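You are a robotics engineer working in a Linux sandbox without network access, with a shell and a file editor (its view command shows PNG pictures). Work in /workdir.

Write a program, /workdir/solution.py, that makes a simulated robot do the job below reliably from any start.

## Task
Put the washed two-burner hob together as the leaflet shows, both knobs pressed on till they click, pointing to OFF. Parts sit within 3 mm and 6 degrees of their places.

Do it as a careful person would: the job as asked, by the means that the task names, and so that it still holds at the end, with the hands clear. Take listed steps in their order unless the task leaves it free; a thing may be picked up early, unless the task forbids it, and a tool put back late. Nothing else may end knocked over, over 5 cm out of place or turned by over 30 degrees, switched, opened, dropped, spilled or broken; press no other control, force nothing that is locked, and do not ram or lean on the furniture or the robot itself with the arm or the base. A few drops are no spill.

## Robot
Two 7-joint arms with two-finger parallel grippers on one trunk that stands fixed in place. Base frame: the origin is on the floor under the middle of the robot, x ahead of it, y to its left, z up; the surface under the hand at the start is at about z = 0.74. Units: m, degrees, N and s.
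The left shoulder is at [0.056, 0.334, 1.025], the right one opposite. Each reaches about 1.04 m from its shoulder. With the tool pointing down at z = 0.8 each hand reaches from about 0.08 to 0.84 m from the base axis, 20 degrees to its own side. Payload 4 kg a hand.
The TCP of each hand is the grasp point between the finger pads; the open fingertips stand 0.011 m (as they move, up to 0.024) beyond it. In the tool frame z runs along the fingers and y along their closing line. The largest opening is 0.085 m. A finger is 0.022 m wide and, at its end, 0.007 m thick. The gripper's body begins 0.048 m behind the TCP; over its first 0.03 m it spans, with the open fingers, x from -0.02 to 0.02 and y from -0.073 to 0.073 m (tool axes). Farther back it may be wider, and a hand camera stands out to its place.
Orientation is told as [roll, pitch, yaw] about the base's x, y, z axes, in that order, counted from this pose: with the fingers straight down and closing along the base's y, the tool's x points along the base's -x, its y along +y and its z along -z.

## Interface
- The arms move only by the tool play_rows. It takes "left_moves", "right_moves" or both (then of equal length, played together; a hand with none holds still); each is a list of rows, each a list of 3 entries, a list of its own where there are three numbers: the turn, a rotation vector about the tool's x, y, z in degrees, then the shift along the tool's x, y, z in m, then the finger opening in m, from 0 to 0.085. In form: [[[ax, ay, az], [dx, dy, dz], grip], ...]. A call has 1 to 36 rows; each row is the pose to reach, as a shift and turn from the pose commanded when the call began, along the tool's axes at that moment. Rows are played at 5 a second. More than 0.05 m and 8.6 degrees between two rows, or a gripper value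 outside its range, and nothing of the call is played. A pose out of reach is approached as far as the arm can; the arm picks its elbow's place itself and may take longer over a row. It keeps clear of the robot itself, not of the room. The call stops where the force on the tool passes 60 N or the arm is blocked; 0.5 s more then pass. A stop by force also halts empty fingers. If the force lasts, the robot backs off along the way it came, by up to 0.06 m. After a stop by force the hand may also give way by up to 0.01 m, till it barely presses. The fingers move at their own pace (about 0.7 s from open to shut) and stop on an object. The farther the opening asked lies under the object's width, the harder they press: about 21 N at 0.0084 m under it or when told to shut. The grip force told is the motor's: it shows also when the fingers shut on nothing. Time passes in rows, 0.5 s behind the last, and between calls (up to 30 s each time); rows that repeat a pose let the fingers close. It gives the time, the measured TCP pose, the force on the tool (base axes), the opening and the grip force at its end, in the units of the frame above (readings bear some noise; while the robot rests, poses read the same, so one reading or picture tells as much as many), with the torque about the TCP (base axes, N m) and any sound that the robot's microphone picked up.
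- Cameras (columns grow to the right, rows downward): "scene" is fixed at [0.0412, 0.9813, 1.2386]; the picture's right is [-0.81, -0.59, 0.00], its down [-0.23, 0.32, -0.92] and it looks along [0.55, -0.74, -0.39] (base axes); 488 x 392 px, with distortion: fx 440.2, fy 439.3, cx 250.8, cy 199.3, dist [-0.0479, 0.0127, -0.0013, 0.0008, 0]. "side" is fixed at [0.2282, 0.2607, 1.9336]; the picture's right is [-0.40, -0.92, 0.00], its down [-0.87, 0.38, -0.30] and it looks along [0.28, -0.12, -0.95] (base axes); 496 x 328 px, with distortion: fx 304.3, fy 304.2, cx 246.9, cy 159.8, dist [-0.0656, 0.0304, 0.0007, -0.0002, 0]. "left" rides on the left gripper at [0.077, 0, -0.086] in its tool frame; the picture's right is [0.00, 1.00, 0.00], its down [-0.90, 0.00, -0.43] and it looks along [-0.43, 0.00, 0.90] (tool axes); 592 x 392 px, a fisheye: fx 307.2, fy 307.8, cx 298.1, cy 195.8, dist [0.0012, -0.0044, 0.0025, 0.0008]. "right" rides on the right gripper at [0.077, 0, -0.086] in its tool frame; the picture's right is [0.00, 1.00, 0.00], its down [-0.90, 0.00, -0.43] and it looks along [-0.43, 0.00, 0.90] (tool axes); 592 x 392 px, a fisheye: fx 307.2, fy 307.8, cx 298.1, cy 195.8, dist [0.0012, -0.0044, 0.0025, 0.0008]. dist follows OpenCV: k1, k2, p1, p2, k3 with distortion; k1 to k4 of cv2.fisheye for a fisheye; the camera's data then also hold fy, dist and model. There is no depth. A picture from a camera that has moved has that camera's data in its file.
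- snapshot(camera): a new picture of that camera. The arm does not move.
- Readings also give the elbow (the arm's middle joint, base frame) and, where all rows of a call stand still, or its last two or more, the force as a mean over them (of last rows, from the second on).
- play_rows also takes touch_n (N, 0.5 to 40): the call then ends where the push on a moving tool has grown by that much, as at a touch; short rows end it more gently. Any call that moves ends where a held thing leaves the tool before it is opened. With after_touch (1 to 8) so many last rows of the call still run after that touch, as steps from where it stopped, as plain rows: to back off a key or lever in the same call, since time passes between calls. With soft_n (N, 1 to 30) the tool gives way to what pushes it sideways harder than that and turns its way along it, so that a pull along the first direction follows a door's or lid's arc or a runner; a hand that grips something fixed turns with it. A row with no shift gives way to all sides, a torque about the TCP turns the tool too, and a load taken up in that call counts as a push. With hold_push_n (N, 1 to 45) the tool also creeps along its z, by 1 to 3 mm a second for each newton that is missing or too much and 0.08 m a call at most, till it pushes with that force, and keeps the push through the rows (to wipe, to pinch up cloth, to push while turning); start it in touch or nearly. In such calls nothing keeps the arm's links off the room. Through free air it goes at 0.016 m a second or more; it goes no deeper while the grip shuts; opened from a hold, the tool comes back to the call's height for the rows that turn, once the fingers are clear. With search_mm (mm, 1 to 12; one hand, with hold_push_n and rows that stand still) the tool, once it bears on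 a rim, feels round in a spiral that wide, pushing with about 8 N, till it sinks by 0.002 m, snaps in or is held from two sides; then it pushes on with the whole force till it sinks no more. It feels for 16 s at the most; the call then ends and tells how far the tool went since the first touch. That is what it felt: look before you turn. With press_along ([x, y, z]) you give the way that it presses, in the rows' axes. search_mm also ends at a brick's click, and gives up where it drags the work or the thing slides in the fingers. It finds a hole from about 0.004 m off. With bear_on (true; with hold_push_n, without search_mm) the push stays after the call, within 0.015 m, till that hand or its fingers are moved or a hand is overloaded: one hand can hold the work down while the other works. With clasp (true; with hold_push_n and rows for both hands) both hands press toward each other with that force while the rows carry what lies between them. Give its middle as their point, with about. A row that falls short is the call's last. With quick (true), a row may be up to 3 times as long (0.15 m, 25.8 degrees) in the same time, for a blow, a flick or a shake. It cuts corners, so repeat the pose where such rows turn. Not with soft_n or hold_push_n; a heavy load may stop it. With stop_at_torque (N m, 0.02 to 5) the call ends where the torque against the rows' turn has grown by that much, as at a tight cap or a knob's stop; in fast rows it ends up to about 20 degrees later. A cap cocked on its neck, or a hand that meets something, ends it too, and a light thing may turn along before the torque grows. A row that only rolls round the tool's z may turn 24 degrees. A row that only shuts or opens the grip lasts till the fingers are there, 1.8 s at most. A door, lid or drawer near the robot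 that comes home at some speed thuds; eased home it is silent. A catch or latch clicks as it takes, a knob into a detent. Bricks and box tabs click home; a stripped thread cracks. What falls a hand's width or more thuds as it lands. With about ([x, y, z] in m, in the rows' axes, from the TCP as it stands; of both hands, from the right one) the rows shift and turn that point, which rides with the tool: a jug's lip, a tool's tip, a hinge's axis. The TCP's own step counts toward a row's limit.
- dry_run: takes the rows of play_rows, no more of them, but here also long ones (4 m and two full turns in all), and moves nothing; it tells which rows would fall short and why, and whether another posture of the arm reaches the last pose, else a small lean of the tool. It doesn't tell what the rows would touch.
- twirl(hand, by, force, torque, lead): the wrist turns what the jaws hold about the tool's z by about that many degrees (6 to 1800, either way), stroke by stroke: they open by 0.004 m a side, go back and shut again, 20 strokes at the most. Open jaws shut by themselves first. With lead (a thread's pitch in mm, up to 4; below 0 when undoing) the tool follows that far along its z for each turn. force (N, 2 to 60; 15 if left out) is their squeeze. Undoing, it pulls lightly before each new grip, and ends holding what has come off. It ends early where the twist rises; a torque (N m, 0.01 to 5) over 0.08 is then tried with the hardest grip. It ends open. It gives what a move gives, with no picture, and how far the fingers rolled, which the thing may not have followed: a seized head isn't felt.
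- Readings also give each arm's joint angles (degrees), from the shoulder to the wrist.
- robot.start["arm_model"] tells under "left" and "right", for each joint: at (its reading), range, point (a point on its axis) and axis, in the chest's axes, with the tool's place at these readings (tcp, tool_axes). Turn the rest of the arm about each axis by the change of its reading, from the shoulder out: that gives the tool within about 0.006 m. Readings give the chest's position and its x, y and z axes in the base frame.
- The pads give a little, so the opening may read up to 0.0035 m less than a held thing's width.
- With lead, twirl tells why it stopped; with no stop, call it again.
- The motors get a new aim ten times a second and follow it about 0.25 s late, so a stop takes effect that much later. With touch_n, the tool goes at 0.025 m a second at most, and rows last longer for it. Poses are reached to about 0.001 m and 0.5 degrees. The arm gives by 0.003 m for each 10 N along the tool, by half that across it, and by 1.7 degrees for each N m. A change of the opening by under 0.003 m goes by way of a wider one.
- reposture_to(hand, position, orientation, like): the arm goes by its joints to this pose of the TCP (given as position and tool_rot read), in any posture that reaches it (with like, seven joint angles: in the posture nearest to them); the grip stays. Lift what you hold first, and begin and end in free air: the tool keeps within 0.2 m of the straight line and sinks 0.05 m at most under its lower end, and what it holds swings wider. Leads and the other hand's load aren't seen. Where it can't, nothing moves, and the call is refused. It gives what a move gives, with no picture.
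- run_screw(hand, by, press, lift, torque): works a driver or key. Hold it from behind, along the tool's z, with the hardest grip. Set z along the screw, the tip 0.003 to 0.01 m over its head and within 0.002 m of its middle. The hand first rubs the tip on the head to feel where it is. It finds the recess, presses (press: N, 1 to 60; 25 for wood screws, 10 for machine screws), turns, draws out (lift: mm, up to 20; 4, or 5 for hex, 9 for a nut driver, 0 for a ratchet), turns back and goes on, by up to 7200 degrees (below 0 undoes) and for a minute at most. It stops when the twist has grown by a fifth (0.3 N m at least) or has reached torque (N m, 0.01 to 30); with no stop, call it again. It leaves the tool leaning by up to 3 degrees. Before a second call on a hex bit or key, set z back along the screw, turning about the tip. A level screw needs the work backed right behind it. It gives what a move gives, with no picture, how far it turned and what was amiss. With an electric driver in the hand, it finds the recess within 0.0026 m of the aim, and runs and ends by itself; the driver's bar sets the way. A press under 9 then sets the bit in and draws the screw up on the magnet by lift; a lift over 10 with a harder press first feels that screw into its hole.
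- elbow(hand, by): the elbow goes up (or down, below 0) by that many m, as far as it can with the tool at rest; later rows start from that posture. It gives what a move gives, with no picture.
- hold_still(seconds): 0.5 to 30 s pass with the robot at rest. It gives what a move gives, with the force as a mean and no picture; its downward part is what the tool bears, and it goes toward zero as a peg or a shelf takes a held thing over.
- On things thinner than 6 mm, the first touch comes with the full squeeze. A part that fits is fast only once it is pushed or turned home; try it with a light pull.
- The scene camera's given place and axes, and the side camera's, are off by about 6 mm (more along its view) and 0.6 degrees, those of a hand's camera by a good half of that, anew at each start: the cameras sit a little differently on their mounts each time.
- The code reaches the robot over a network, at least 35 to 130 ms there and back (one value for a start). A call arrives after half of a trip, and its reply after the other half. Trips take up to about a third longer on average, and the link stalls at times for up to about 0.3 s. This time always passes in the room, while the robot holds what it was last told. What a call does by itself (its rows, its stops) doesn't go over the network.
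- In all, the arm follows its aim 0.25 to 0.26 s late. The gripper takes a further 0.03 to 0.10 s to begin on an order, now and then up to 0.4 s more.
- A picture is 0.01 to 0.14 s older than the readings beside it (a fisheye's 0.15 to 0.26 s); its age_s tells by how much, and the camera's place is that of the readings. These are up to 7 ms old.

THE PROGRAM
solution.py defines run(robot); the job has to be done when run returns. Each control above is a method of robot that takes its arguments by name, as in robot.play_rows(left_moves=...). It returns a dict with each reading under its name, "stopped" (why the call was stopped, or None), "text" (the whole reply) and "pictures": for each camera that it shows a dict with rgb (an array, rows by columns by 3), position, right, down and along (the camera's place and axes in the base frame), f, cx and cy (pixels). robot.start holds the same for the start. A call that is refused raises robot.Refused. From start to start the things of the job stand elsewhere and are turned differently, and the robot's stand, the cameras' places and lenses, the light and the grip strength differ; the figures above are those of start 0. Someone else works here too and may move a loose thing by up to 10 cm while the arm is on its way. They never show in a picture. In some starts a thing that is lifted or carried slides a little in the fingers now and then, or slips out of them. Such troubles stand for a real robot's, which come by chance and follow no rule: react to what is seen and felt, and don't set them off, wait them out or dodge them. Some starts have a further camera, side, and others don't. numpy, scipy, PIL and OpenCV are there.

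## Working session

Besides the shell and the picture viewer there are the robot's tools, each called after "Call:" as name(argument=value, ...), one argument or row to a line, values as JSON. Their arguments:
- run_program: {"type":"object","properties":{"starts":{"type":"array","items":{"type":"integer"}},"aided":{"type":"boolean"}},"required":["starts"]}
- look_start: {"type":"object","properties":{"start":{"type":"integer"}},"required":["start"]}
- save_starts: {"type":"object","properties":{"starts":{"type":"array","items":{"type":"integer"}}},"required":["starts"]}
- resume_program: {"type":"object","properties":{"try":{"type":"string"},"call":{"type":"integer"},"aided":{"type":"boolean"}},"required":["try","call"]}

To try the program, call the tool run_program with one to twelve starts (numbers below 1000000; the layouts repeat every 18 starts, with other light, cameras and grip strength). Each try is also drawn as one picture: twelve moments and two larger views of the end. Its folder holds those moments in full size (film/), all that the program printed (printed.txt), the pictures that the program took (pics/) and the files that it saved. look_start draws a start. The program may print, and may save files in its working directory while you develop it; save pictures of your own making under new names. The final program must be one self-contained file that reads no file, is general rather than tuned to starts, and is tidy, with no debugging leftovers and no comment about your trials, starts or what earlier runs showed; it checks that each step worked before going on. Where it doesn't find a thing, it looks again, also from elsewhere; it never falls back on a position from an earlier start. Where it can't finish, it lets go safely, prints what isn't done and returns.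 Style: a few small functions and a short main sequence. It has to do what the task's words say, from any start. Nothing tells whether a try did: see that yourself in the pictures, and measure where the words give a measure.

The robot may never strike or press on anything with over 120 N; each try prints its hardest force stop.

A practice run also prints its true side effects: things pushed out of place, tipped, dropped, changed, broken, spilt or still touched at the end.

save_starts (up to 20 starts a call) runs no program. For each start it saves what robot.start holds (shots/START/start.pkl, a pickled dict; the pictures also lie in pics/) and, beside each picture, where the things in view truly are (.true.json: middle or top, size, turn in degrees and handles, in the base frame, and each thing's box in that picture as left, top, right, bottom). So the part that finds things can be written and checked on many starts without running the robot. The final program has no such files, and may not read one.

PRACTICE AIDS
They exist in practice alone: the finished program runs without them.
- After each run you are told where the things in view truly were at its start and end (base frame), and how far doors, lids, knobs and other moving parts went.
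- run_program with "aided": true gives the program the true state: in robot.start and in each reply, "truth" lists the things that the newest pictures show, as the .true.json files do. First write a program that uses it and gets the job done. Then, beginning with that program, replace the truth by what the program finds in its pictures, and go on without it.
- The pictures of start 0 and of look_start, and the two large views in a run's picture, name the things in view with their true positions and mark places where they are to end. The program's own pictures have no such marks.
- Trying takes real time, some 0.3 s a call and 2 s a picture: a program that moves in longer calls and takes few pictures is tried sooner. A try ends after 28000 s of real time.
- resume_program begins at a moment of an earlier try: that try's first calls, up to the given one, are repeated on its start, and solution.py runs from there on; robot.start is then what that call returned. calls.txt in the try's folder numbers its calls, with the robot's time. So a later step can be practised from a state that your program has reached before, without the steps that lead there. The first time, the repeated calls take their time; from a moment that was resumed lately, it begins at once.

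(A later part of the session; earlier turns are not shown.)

View /workdir/v/scene0.png

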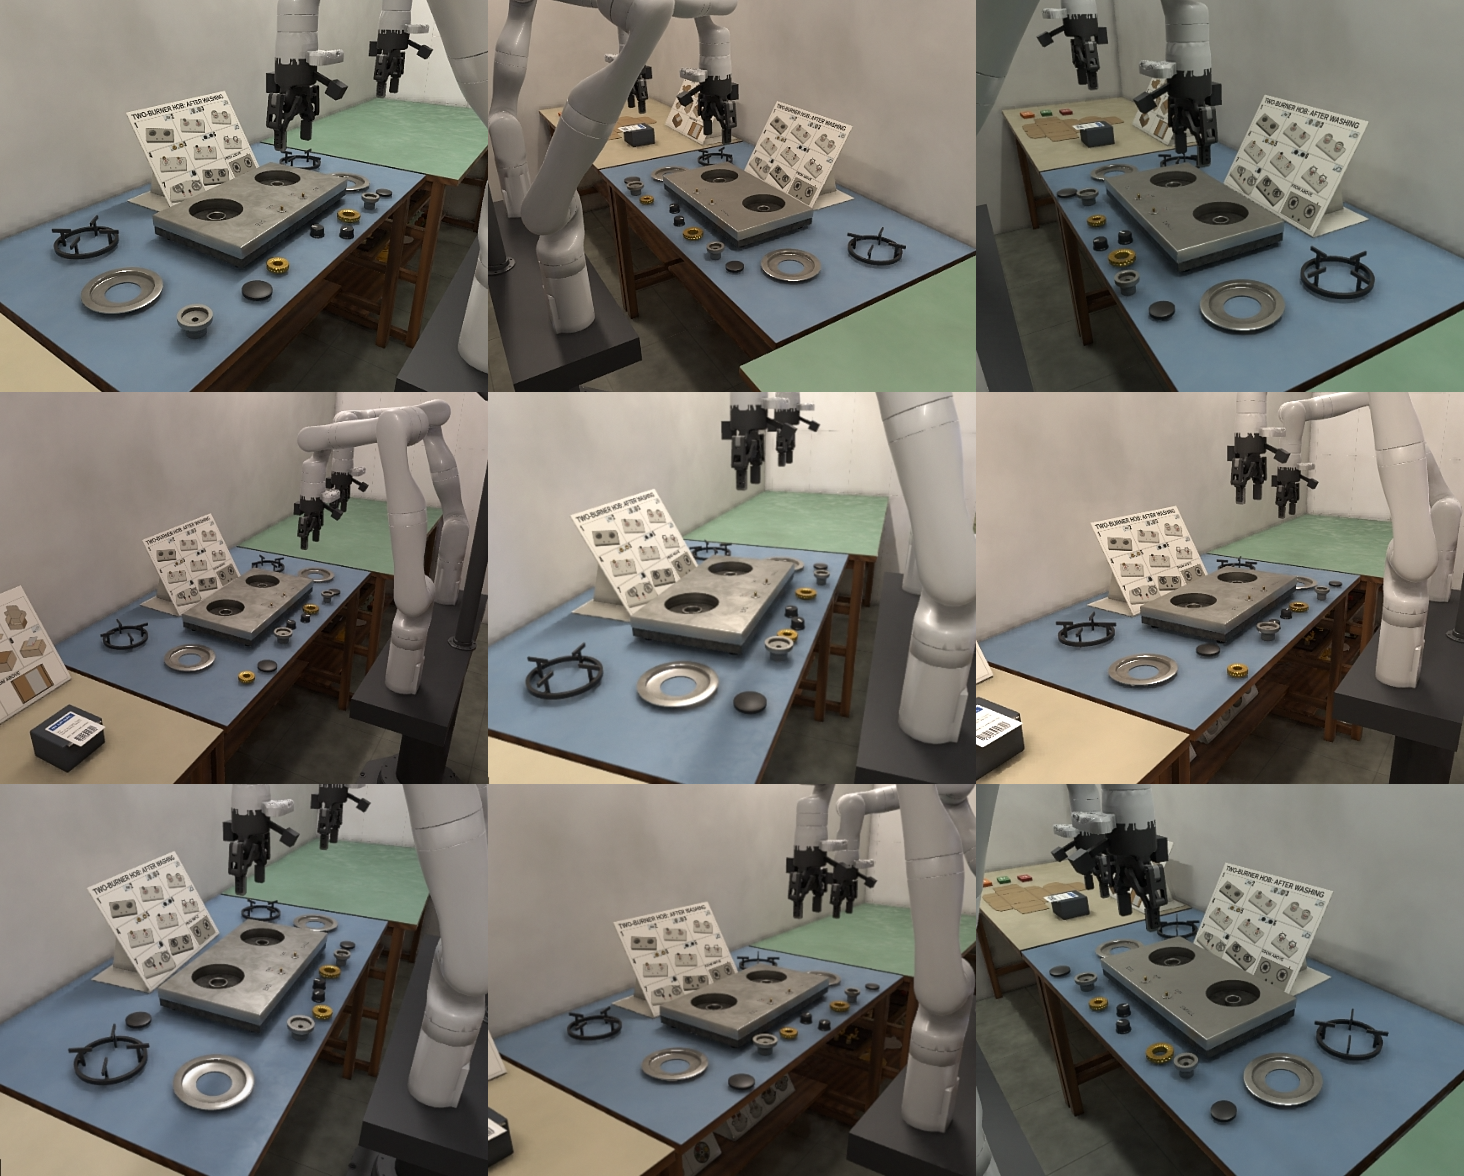

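View /workdir/v/right0.png

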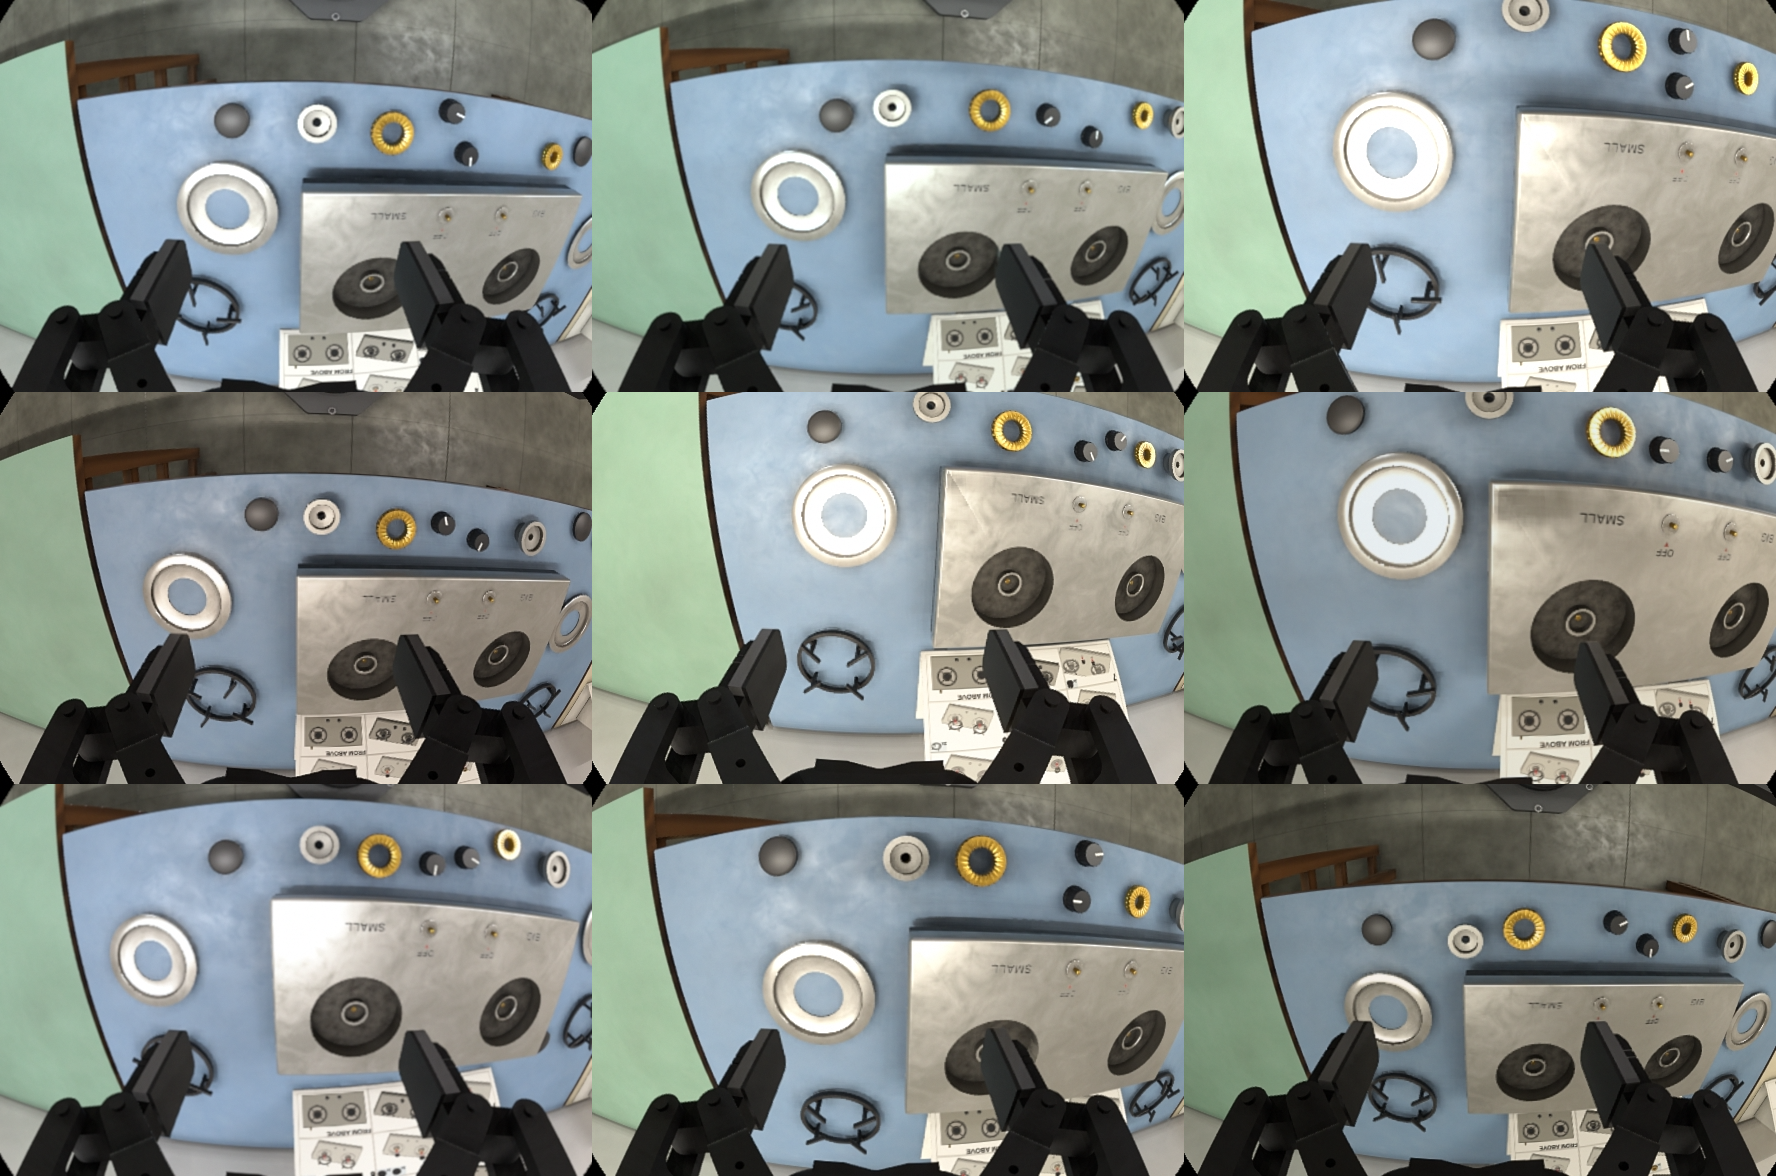

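```bash
cd /workdir; cat > lib0.py <<'E'
import numpy as np, cv2, pickle, os
from scipy.spatial.transform import Rotation as Rot

R0 = np.diag([-1.0, 1.0, -1.0])

def rot(roll=0, pitch=0, yaw=0):
    return Rot.from_euler('xyz', [roll, pitch, yaw], degrees=True).as_matrix() @ R0

class Arm:
    def __init__(s, robot, name):
        s.robot, s.name = robot, name
        s.grip = 0.085
        s.take(robot.start)
    def take(s, r):
        s.r = r
        s.p = np.array(r[s.name + '_position'], float)
        s.R = rot(*r[s.name + '_tool_rot'])
        s.w = r[s.name + '_gripper_width']
        s.f = np.array(r[s.name + '_force'])
        return r
    def rows(s, p, R, step=0.04, turn=7.5, n=1):
        d = s.R.T @ (np.asarray(p) - s.p)
        v = Rot.from_matrix(s.R.T @ R).as_rotvec(degrees=True)
        n = max(n, int(np.ceil(np.linalg.norm(d) / step)), int(np.ceil(np.linalg.norm(v) / turn)))
        return [[(v * k / n).tolist(), (d * k / n).tolist(), s.grip] for k in range(1, n + 1)]
    def play(s, rows, **kw):
        return s.take(s.robot.play_rows(**{s.name + '_moves': rows}, **kw))
    def go(s, p, R=None, step=0.04, turn=7.5, **kw):
        R = s.R if R is None else R
        rows = s.rows(p, R, step, turn)
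        while len(rows) > 36:
            s.play(rows[:36], **kw)
            if s.r['stopped']: return s.r
            rows = s.rows(p, R, step, turn)
        return s.play(rows, **kw)
    def set_grip(s, g):
        s.grip = g
        return s.play([[[0, 0, 0], [0, 0, 0], g]])
    def snap(s):
        r = s.robot.snapshot(camera=s.name)
        s.rs = r
        return r['pictures'][s.name]
    def aim(s, target, dist, R):
        along = R @ np.array([-0.4328, 0, 0.9015])
        cam = np.asarray(target) - dist * along
        return cam - R @ np.array([0.077, 0, -0.086])
E
cat > /tmp/main.py <<'E'

def run(robot):
    print(os.getcwd(), os.listdir('.'))
    print(robot.start.get('truth'))
    L, Rr = Arm(robot, 'left'), Arm(robot, 'right')
    out = {}
    Rr.go([0.4, -0.4, 1.05], rot())
    print(Rr.r['text'], Rr.r.keys(), list(Rr.r.get('pictures', {})))
    c = np.array([0.93, 0.18, 0.885])
    R = rot(0, -35, 0)
    L.go([0.6, 0.18, 1.0], R)
    L.go(L.aim(c, 0.28, R), R); out['all'] = L.snap(); print(L.rs['text'])
    for i, dz in enumerate([0.06, 0.0, -0.05]):
        for j, dy in enumerate([0.125, 0, -0.125]):
            t = c + [dz * 0.5, dy, dz]
            R = rot(0, -35 + 5 * i * i, 0)
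            L.go(L.aim(t, 0.185, R), R)
            print(i, j, L.p, L.r['stopped'])
            out[f'l{i}{j}'] = L.snap()
    L.go([0.6, 0.18, 1.0], R)
    pickle.dump(out, open('leaf.pkl', 'wb'))
E
cat lib0.py /tmp/main.py > solution.py
```

```text
(no output)
```

Call:
run_program(
  starts=[0],
  aided=true,
)

```text
start 0: the program ran to its end; ended at 23 s after 23 calls; force stops 0; side effects: none; picture: runs/002_start0/film.png
truly, at the start (base frame, m): big burner cup middle [0.479, 0.561, 0.758], turned 19.0 degrees; spill dish middle [0.673, 0.562, 0.746], turned 87.0 degrees; big flame crown middle [0.461, -0.004, 0.748], turned -94.0 degrees; big burner disc middle [0.459, 0.408, 0.747], turned -116.0 degrees; pot rest middle [0.893, 0.491, 0.763], turned 169.0 degrees; small burner cup middle [0.446, -0.109, 0.758], turned -61.0 degrees; spill dish middle [0.584, -0.239, 0.746], turned -91.0 degrees; small flame crown middle [0.476, 0.311, 0.748], turned 3.0 degrees; small burner disc middle [0.447, -0.22, 0.747], turned 79.0 degrees; pot rest middle [0.792, -0.311, 0.763], turned 46.0 degrees; control knob middle [0.424, 0.084, 0.751], turned -16.0 degrees; control knob middle [0.485, 0.121, 0.751], turned -79.0 degrees; two-burner hob middle [0.671, 0.122, 0.779], turned -90.0 degrees
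truly, at the end (base frame, m): big burner cup middle [0.479, 0.561, 0.758], turned 19.0 degrees; spill dish middle [0.673, 0.562, 0.746], turned 87.0 degrees; big flame crown middle [0.461, -0.004, 0.748], turned -94.0 degrees; big burner disc middle [0.459, 0.408, 0.747], turned -116.0 degrees; pot rest middle [0.893, 0.491, 0.763], turned 169.0 degrees; small burner cup middle [0.446, -0.109, 0.758], turned -61.0 degrees; spill dish middle [0.584, -0.239, 0.746], turned -91.0 degrees; small flame crown middle [0.476, 0.311, 0.748], turned 3.0 degrees; small burner disc middle [0.447, -0.22, 0.747], turned 79.0 degrees; pot rest middle [0.792, -0.311, 0.763], turned 46.0 degrees; control knob middle [0.424, 0.084, 0.751], turned -16.0 degrees; control knob middle [0.485, 0.121, 0.751], turned -79.0 degrees; two-burner hob middle [0.671, 0.122, 0.779], turned -90.0 degrees; hob leaflet middle [0.946, 0.047, 0.873], turned -89.0 degrees
re': [0.584, -0.239, 0.746], 'size': [0.156, 0.156, 0.013], 'yaw': -91.0, 'tilt': 0, 'foot_top_z': [0.74, 0.753]}, {'name': 'small flame crown', 'centre': [0.476, 0.311, 0.748], 'size': [0.048, 0.048, 0.017], 'yaw': 3.0, 'tilt': 0, 'foot_top_z': [0.74, 0.757]}, {'name': 'small burner disc', 'centre': [0.447, -0.22, 0.747], 'size': [0.048, 0.048, 0.014], 'yaw': 79.0, 'tilt': 0, 'foot_top_z': [0.74, 0.754]}, {'name': 'pot rest', 'centre': [0.792, -0.311, 0.763], 'size': [0.146, 0.146, 0.046], 'yaw': 46.0, 'tilt': 0, 'foot_top_z': [0.74, 0.786]}, {'name': 'control knob', 'centre': [0.424, 0.084, 0.751], 'size': [0.034, 0.034, 0.022], 'yaw': -16.0, 'tilt': 0, 'foot_top_z': [0.74, 0.762]}, {'name': 'control knob', 'centre': [0.485, 0.121, 0.751], 'size': [0.034, 0.034, 0.022], 'yaw': -79.0, 'tilt': 0, 'foot_top_z': [0.74, 0.762]}, {'name':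 'two-burner hob', 'centre': [0.671, 0.122, 0.779], 'size': [0.5, 0.294, 0.078], 'yaw': -90.0, 'tilt': 0, 'foot_top_z': [0.74, 0.818]}]
time_s: 2.3
left_position: [0.456, 0.2957, 1.0252]
left_tool_rot: [0.0, 0.0, 0.0]
left_force: [0.2, -0.4, 0.1]
left_wrist_torque: [0.01, -0.02, -0.03]
left_gripper_width: 0.0851
left_finger_force: 0.0
left_joint angles: [-42.4, 30.0, -73.2, 93.2, 29.2, 78.9, 145.5]
left_elbow: [0.2042, 0.4781, 1.3932]
right_position: [0.4005, -0.4011, 1.0505]
right_tool_rot: [0.1, -0.1, 0.1]
right_force: [-0.3, -0.4, 0.4]
right_wrist_torque: [0.02, -0.01, 0.0]
right_gripper_width: 0.0851
right_finger_force: 0.1
right_joint angles: [-66.1, 15.7, -67.9, 97.9, 14.8, 76.5, 175.5]
right_elbow: [0.0973, -0.4312, 1.4326]
right joints allow a turn about the tool's z of: [360.0, -50.0]
chest position: [0.0001, 0.0002, 1.0248]
chest axes: [[1.0, 0.0, 0.0], [0.0, 1.0, 0.0], [0.0, 0.0, 1.0]] dict_keys(['stopped', 'text', 'time_s', 'left_position', 'left_tool_rot', 'left_force', 'left_wrist_torque', 'left_gripper_width', 'left_finger_force', 'left_joint angles', 'left_elbow', 'right_position', 'right_tool_rot', 'right_force', 'right_wrist_torque', 'right_gripper_width', 'right_finger_force', 'right_joint angles', 'right_elbow', "right joints allow a turn about the tool's z of", 'chest position', 'chest axes', 'truth', 'pictures']) []
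taken
0 0 [0.9094 0.3052 1.0109] None
0 1 [0.9108 0.1792 1.0088] None
0 2 [0.9105 0.1468 1.0084] None
1 0 [0.8875 0.3074 0.9548] None
1 1 [0.8873 0.1789 0.9526] None
1 2 [0.885  0.0965 0.9515] None
2 0 [0.882  0.1771 0.9366] None
2 1 [0.8801 0.1788 0.9341] None
2 2 [0.8795 0.1744 0.9336] None
```

```bash
cd /workdir; ls -R runs/002_start0 | head -70; head -c 600 runs/002_start0/printed.txt; cat runs/002_start0/calls.txt | cut -c1-250
```

```text
runs/002_start0:
calls.txt
film
film.png
leaf.pkl
pics
printed.txt
solution.py

runs/002_start0/film:
00_0s.png
01_0s.png
02_5s.png
03_5s.png
04_12s.png
05_12s.png
06_17s.png
07_17s.png
08_23s.png
09_23s.png
10_23s.png
11_23s.png

runs/002_start0/pics:
000_left.json
000_left.png
000_right.json
000_right.png
000_scene.json
000_scene.png
000_side.json
000_side.png
005_left.json
005_left.png
007_left.json
007_left.png
009_left.json
009_left.png
011_left.json
011_left.png
014_left.json
014_left.png
016_left.json
016_left.png
018_left.json
018_left.png
021_left.json
021_left.png
023_left.json
023_left.png
025_left.json
025_left.png
/workdir/runs/002_start0 ['.link', 'solution.py', 'printed.txt', 'pics']
[{'name': 'big burner cup', 'centre': [0.479, 0.561, 0.758], 'size': [0.06, 0.06, 0.037], 'yaw': 19.0, 'tilt': 0, 'foot_top_z': [0.74, 0.777]}, {'name': 'spill dish', 'centre': [0.673, 0.562, 0.746], 'size': [0.156, 0.156, 0.013], 'yaw': 87.0, 'tilt': 0, 'foot_top_z': [0.74, 0.753]}, {'name': 'big flame crown', 'centre': [0.461, -0.004, 0.748], 'size': [0.06, 0.06, 0.017], 'yaw': -94.0, 'tilt': 0, 'foot_top_z': [0.74, 0.757]}, {'name': 'big burner disc', 'centre': [0.459, 0.408, 0.747], 'size': [0.06, 0.06, 0.014], 'yaw':1 2.3 s play_rows
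2 3.9 s play_rows
3 5.4 s play_rows
4 5.4 s snapshot
5 7.1 s play_rows
6 7.2 s snapshot
7 8.7 s play_rows
8 8.7 s snapshot
9 9.8 s play_rows
10 9.8 s snapshot
11 11.6 s play_rows
12 11.6 s snapshot
13 13.7 s play_rows
14 13.8 s snapshot
15 15.1 s play_rows
16 15.1 s snapshot
17 17.0 s play_rows
18 17.1 s snapshot
19 18.6 s play_rows
20 18.6 s snapshot
21 19.4 s play_rows
22 19.4 s snapshot
23 22.8 s play_rows
```

View /workdir/runs/002_start0/film.png

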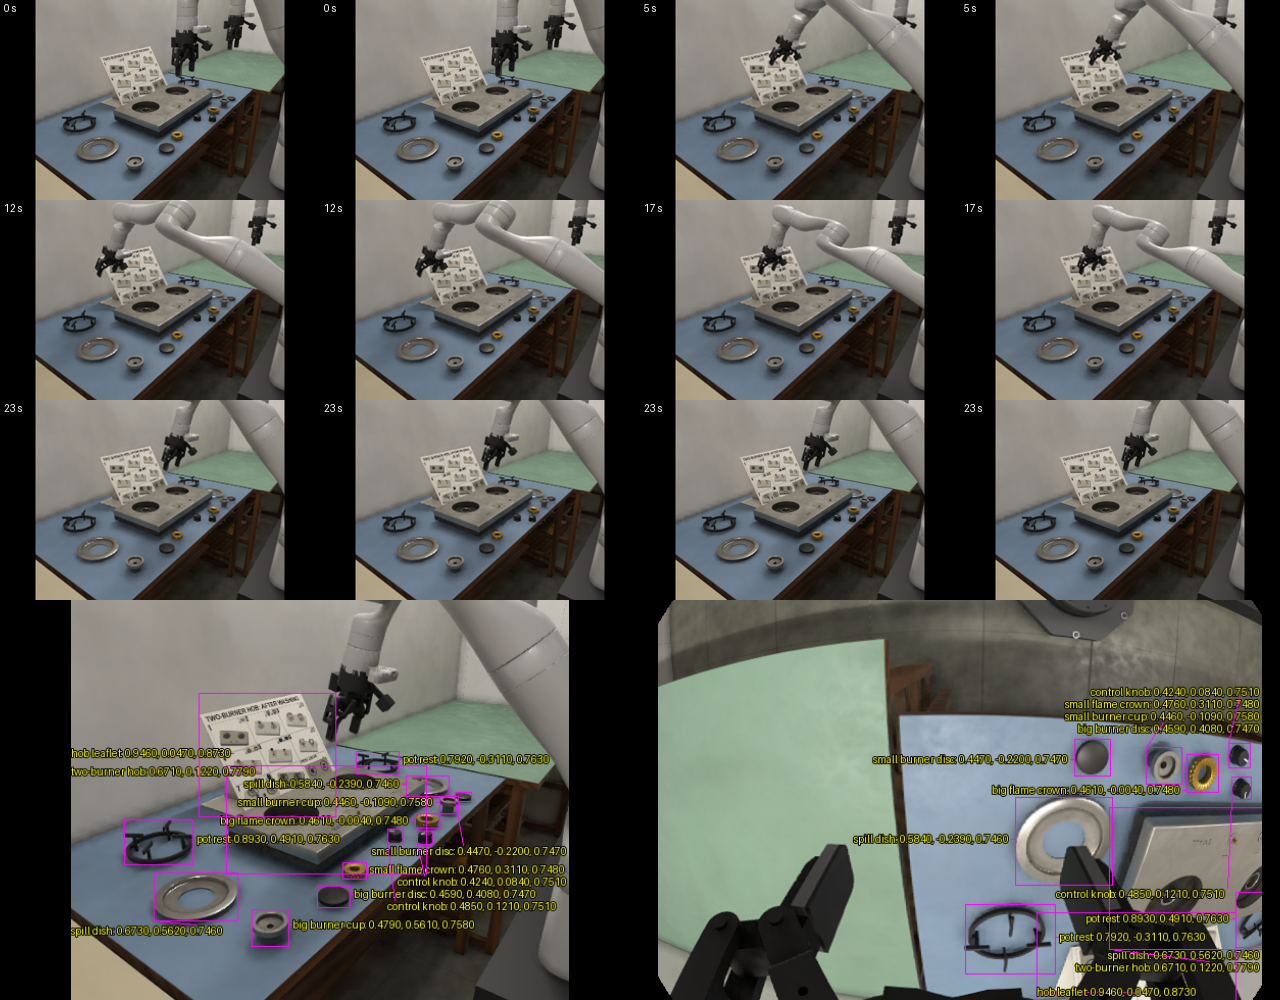

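```bash
cd /workdir; python3 -c "
from PIL import Image
import pickle
d=pickle.load(open('runs/002_start0/leaf.pkl','rb'))
ims=[Image.fromarray(d[k]['rgb']).rotate(180).resize((888,588),Image.LANCZOS) for k in ['all','l02','l12','l22']]
M=Image.new('RGB',(888*2,588*2))
for k,i in enumerate(ims): M.paste(i,(k%2*888,k//2*588))
M.save('v/a.png')
"
```

```text
(no output)
```

View /workdir/v/a.png

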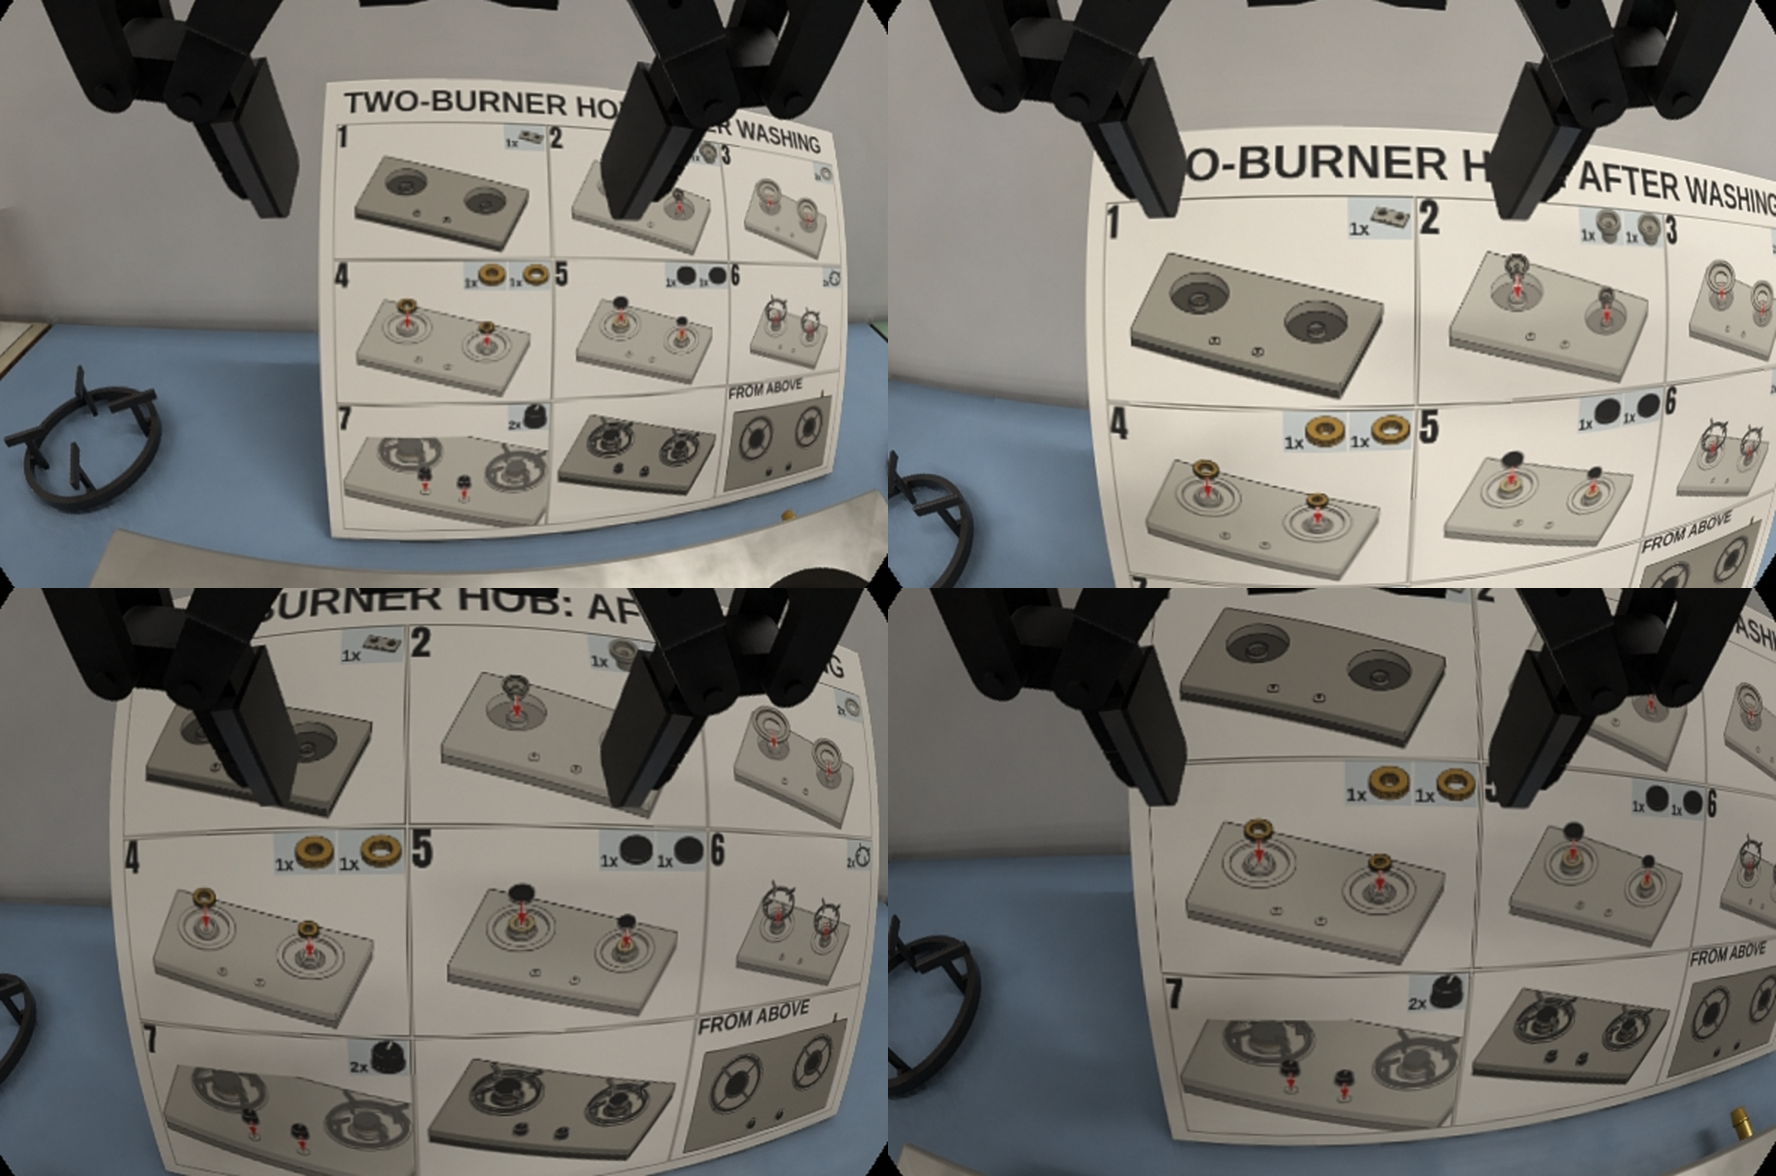

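```bash
cd /workdir; cat > /tmp/main.py <<'E'

def run(robot):
    T = robot.start.get('truth')
    L, Rr = Arm(robot, 'left'), Arm(robot, 'right')
    out = {}
    L.go([0.4, 0.4, 1.05], rot())
    Rr.go([0.5, -0.05, 1.0], rot(0,-25,0))
    def sheet(z, y): return np.array([0.70 + (z - 0.74) * 0.5, y, z])
    for nm, z, y, pit in [('p9', 0.785, -0.05, -22), ('p8', 0.785, 0.08, -22), ('p6', 0.86, -0.05, -35), ('p3', 0.93, -0.05, -35), ('p2', 0.93, 0.08, -35)]:
        R = rot(0, pit, 0)
        Rr.go(Rr.aim(sheet(z, y), 0.165, R), R)
        print(nm, Rr.p, Rr.r['stopped'])
        out[nm] = Rr.snap()
    Rr.go([0.5, -0.05, 1.0], rot(0,-10,0))
    def views(A, nm, c, dist, pits):
        for k, (pit, yaw) in enumerate(pits):
            R = rot(0, pit, yaw)
            p = A.aim(c, dist, R)
            if k == 0:
                A.go([A.p[0], A.p[1], 0.92], A.R)
                A.go([p[0], p[1], 0.92], R)
            A.go(p, R)
            print(nm, k, A.p - p, A.r['stopped'])
            out[f'{nm}_{k}'] = A.snap()
    hob = [t for t in T if 'hob' in t['name'] and 'two' in t['name']][0]['centre']
    views(Rr, 'well', [hob[0] + 0.03, hob[1] - 0.13, 0.79], 0.17, [(25, 0), (0, 0), (-15, 0)])
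    views(Rr, 'stem', [hob[0] - 0.085, hob[1] - 0.045, 0.81], 0.15, [(25, 0), (0, 0), (-25, 0)])
    for i, t in enumerate(T):
        c = t['centre']
        if 'hob' in t['name'] or c[1] > 0: continue
        big = t['size'][0] > 0.1
        views(Rr, t['name'].replace(' ', '_'), c, 0.19 if big else 0.155, [(25, 0), (0, 0), (-25, 0)])
    Rr.go(Rr.p + [0, 0, 0.15], rot())
    Rr.go([0.4, -0.4, 1.05], rot())
    views(L, 'wellL', [hob[0] + 0.03, hob[1] + 0.13, 0.79], 0.17, [(25, 0), (0, 0), (-15, 0)])
    views(L, 'stemL', [hob[0] - 0.085, hob[1] + 0.045, 0.81], 0.15, [(25, 0), (0, 0), (-25, 0)])
    for i, t in enumerate(T):
        c = t['centre']
        if 'hob' in t['name'] or c[1] < 0: continue
        big = t['size'][0] > 0.1
        views(L, 'L' + t['name'].replace(' ', '_'), c, 0.19 if big else 0.155, [(25, 0), (0, 0), (-25, 0)])
    L.go(L.p + [0, 0, 0.15], rot())
    pickle.dump(out, open('leaf.pkl', 'wb'))
E
cat lib0.py /tmp/main.py > solution.py
```

```text
(no output)
```

Call:
run_program(
  starts=[11],
  aided=true,
)

```text
start 11: the program ran to its end; ended at 148 s after 144 calls; force stops 0; side effects: none; picture: runs/003_start11/film.png
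truly, at the start (base frame, m): big burner cup middle [0.317, 0.222, 0.758], turned -108.0 degrees; spill dish middle [0.444, 0.388, 0.746], turned -87.0 degrees; big flame crown middle [0.309, -0.105, 0.748], turned 50.0 degrees; big burner disc middle [0.306, 0.327, 0.747], turned 143.0 degrees; pot rest middle [0.689, 0.465, 0.763], turned 18.0 degrees; small burner cup middle [0.323, -0.203, 0.758], turned -131.0 degrees; spill dish middle [0.529, -0.355, 0.746], turned -89.0 degrees; small flame crown middle [0.314, 0.126, 0.748], turned -78.0 degrees; small burner disc middle [0.336, -0.324, 0.747], turned 31.0 degrees; pot rest middle [0.734, -0.366, 0.763], turned 47.0 degrees; control knob middle [0.318, 0.041, 0.751], turned -77.0 degrees; control knob middle [0.315, -0.024, 0.751], turned -78.0 degrees; two-burner hob middle [0.521, 0.023, 0.779], turned -90.0 degrees; hob leaflet middle [0.796, 0.082, 0.873], turned -91.0 degrees
truly, at the end (base frame, m): big burner cup middle [0.317, 0.222, 0.758], turned -108.0 degrees; spill dish middle [0.444, 0.388, 0.746], turned -87.0 degrees; big flame crown middle [0.309, -0.105, 0.748], turned 50.0 degrees; big burner disc middle [0.306, 0.327, 0.747], turned 143.0 degrees; pot rest middle [0.689, 0.465, 0.763], turned 18.0 degrees; small burner cup middle [0.323, -0.203, 0.758], turned -131.0 degrees; spill dish middle [0.529, -0.355, 0.746], turned -89.0 degrees; small flame crown middle [0.314, 0.126, 0.748], turned -78.0 degrees; small burner disc middle [0.336, -0.324, 0.747], turned 31.0 degrees; pot rest middle [0.734, -0.366, 0.763], turned 47.0 degrees; control knob middle [0.318, 0.041, 0.751], turned -77.0 degrees; control knob middle [0.315, -0.024, 0.751], turned -78.0 degrees; two-burner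 hob middle [0.521, 0.023, 0.779], turned -90.0 degrees
00134842  0.0011     -0.00080777] None
stem 1 [-2.68e-03 -2.10e-03 -2.50e-05] None
stem 2 [0.00025519 0.0015     0.00068177] None
big_flame_crown 0 [ 0.00030472 -0.0006      0.0008925 ] None
big_flame_crown 1 [ 0.000884   0.0006    -0.0003325] None
big_flame_crown 2 [-7.86122673e-05 -1.30000000e-03 -2.88865850e-04] None
small_burner_cup 0 [-0.00279528 -0.0028     -0.0026075 ] None
small_burner_cup 1 [ 0.002184  -0.0015     0.0012675] None
small_burner_cup 2 [0.01292139 0.0001     0.00101113] None
spill_dish 0 [0.0004988 0.0012    0.0003944] None
spill_dish 1 [-0.002168 -0.001    -0.001085] None
spill_dish 2 [ 8.48007943e-05 -1.10000000e-03  2.16679128e-04] None
small_burner_disc 0 [ 0.00010472 -0.0002     -0.0010075 ] None
small_burner_disc 1 [-0.000616   0.0007    -0.0004325] None
small_burner_disc 2 [0.01492139 0.0006     0.00051113] None
pot_rest 0 [-0.0929012  0.0085     0.0783944] None
pot_rest 1 [-0.001468  0.0007   -0.001385] None
pot_rest 2 [ 0.0003848   0.0019     -0.00118332] None
control_knob 0 [-0.00029528  0.0025     -0.0013075 ] None
control_knob 1 [0.001084  0.0009    0.0013675] None
control_knob 2 [-0.00087861 -0.0002      0.00201113] None
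wellL 0 [-0.00092639 -0.0026     -0.00330669] None
wellL 1 [ 0.000276  0.001    -0.002055] None
wellL 2 [-0.00060046 -0.0004      0.00115046] None
stemL 0 [-0.00235158 -0.0003     -0.00280777] None
stemL 1 [0.00212  0.0003   0.001975] None
stemL 2 [-0.00024481 -0.0011     -0.00011823] None
Lbig_burner_cup 0 [-0.00219528  0.0003     -0.0011075 ] None
Lbig_burner_cup 1 [ 0.000284  -0.0008    -0.0031325] None
Lbig_burner_cup 2 [ 0.01322139  0.0007     -0.00118887] None
Lspill_dish 0 [ 0.0018988  0.0018    -0.0031056] None
Lspill_dish 1 [-0.001868 -0.002     0.001815] None
Lspill_dish 2 [ 0.0014848  -0.0008      0.00131668] None
Lbig_burner_disc 0 [ 0.00150472  0.0008     -0.0011075 ] None
Lbig_burner_disc 1 [-0.002216  -0.0005     0.0013675] None
Lbig_burner_disc 2 [0.01852139 0.         0.00081113] None
Lpot_rest 0 [-0.0751012 -0.0243     0.0707944] None
Lpot_rest 1 [-0.000568 -0.0018    0.001415] None
Lpot_rest 2 [0.0021848  0.0007     0.00071668] None
Lsmall_flame_crown 0 [0.00150472 0.0003     0.0016925 ] None
Lsmall_flame_crown 1 [-1.600e-05  1.000e-04 -3.325e-04] None
Lsmall_flame_crown 2 [-0.00137861 -0.001      -0.00028887] None
Lcontrol_knob 0 [-0.00019528  0.0007     -0.0006075 ] None
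Lcontrol_knob 1 [ 0.001584  -0.0019     0.0001675] None
Lcontrol_knob 2 [ 0.00112139 -0.0002      0.00161113] None
```

```bash
cd /workdir; cat > mont.py <<'E'
from PIL import Image, ImageDraw
import numpy as np
def mont(ims, cols, path='v/a.png', labels=None):
    ims=[Image.fromarray(i) if isinstance(i,np.ndarray) else i for i in ims]
    w=max(i.width for i in ims);h=max(i.height for i in ims)
    M=Image.new('RGB',(w*cols,h*((len(ims)+cols-1)//cols)))
    D=ImageDraw.Draw(M)
    for k,i in enumerate(ims):
        M.paste(i.convert('RGB'),(k%cols*w,k//cols*h))
        if labels: D.text((k%cols*w+2,k//cols*h+2),str(labels[k]),fill=(255,0,0))
    M.save(path)
def crop(rgb, cx, cy, hw, hh, s, flip=True):
    im=Image.fromarray(rgb).crop((cx-hw,cy-hh,cx+hw,cy+hh)).resize((int(2*hw*s),int(2*hh*s)),Image.BICUBIC)
    return im.rotate(180) if flip else im
E
python3 -c "
from mont import *
import pickle
d=pickle.load(open('runs/003_start11/leaf.pkl','rb'))
mont([crop(d[k]['rgb'],298,196,150,105,2.6) for k in ['p9','p8','p6','p3']],2)
"
```

```text
(no output)
```

View /workdir/v/a.png

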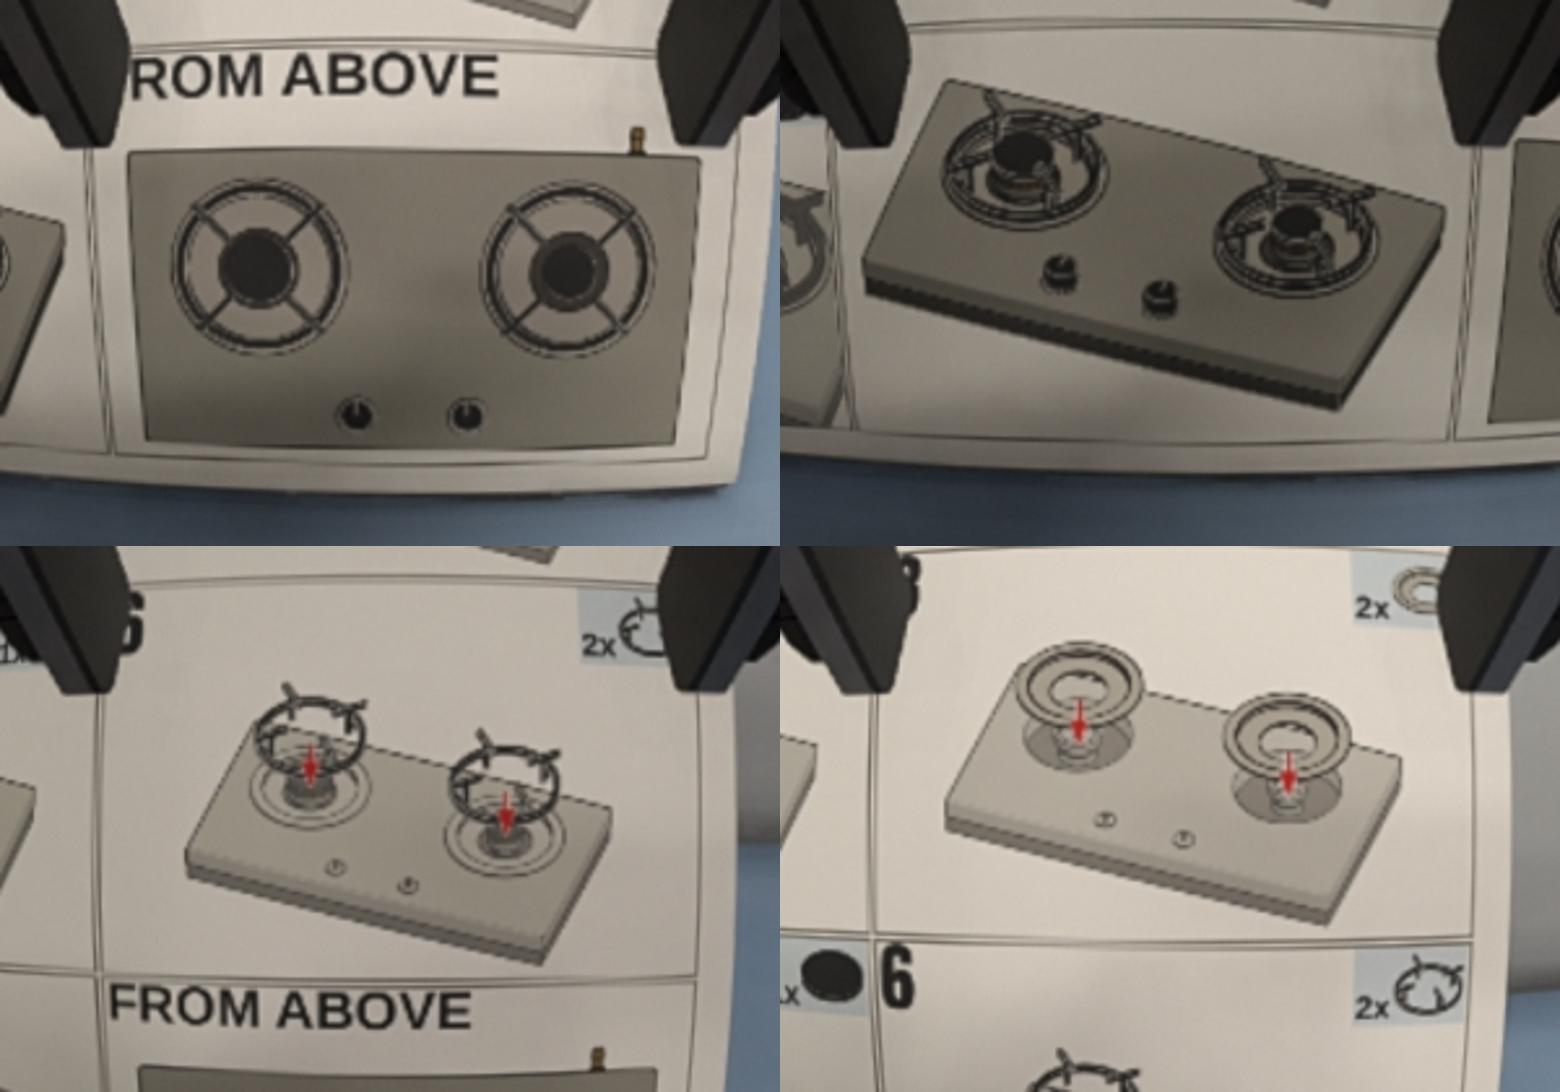

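```bash
cd /workdir; python3 -c "
from mont import *
import pickle
d=pickle.load(open('runs/003_start11/leaf.pkl','rb'))
print(list(d))
ks=[f'{n}_{k}' for n in ['Lbig_burner_cup','big_flame_crown','Lbig_burner_disc','Lcontrol_knob'] for k in range(3)]
mont([crop(d[k]['rgb'],298,196,80,75,2.5,False) for k in ks[:6]]+[crop(d[k]['rgb'],298,196,80,75,2.5,False) for k in ks[6:]],4,labels=ks)
ks=[f'{n}_{k}' for n in ['well','Lspill_dish','pot_rest'] for k in range(3)]
mont([crop(d[k]['rgb'],298,196,160,130,1.6,False) for k in ks],3,'v/b.png',labels=ks)
ks=[f'{n}_{k}' for n in ['stem','stemL'] for k in range(3)]
mont([crop(d[k]['rgb'],298,206,50,50,4.5,False) for k in ks],3,'v/c.png',labels=ks)
"
```

```text
['p9', 'p8', 'p6', 'p3', 'p2', 'well_0', 'well_1', 'well_2', 'stem_0', 'stem_1', 'stem_2', 'big_flame_crown_0', 'big_flame_crown_1', 'big_flame_crown_2', 'small_burner_cup_0', 'small_burner_cup_1', 'small_burner_cup_2', 'spill_dish_0', 'spill_dish_1', 'spill_dish_2', 'small_burner_disc_0', 'small_burner_disc_1', 'small_burner_disc_2', 'pot_rest_0', 'pot_rest_1', 'pot_rest_2', 'control_knob_0', 'control_knob_1', 'control_knob_2', 'wellL_0', 'wellL_1', 'wellL_2', 'stemL_0', 'stemL_1', 'stemL_2', 'Lbig_burner_cup_0', 'Lbig_burner_cup_1', 'Lbig_burner_cup_2', 'Lspill_dish_0', 'Lspill_dish_1', 'Lspill_dish_2', 'Lbig_burner_disc_0', 'Lbig_burner_disc_1', 'Lbig_burner_disc_2', 'Lpot_rest_0', 'Lpot_rest_1', 'Lpot_rest_2', 'Lsmall_flame_crown_0', 'Lsmall_flame_crown_1', 'Lsmall_flame_crown_2', 'Lcontrol_knob_0', 'Lcontrol_knob_1', 'Lcontrol_knob_2']
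```

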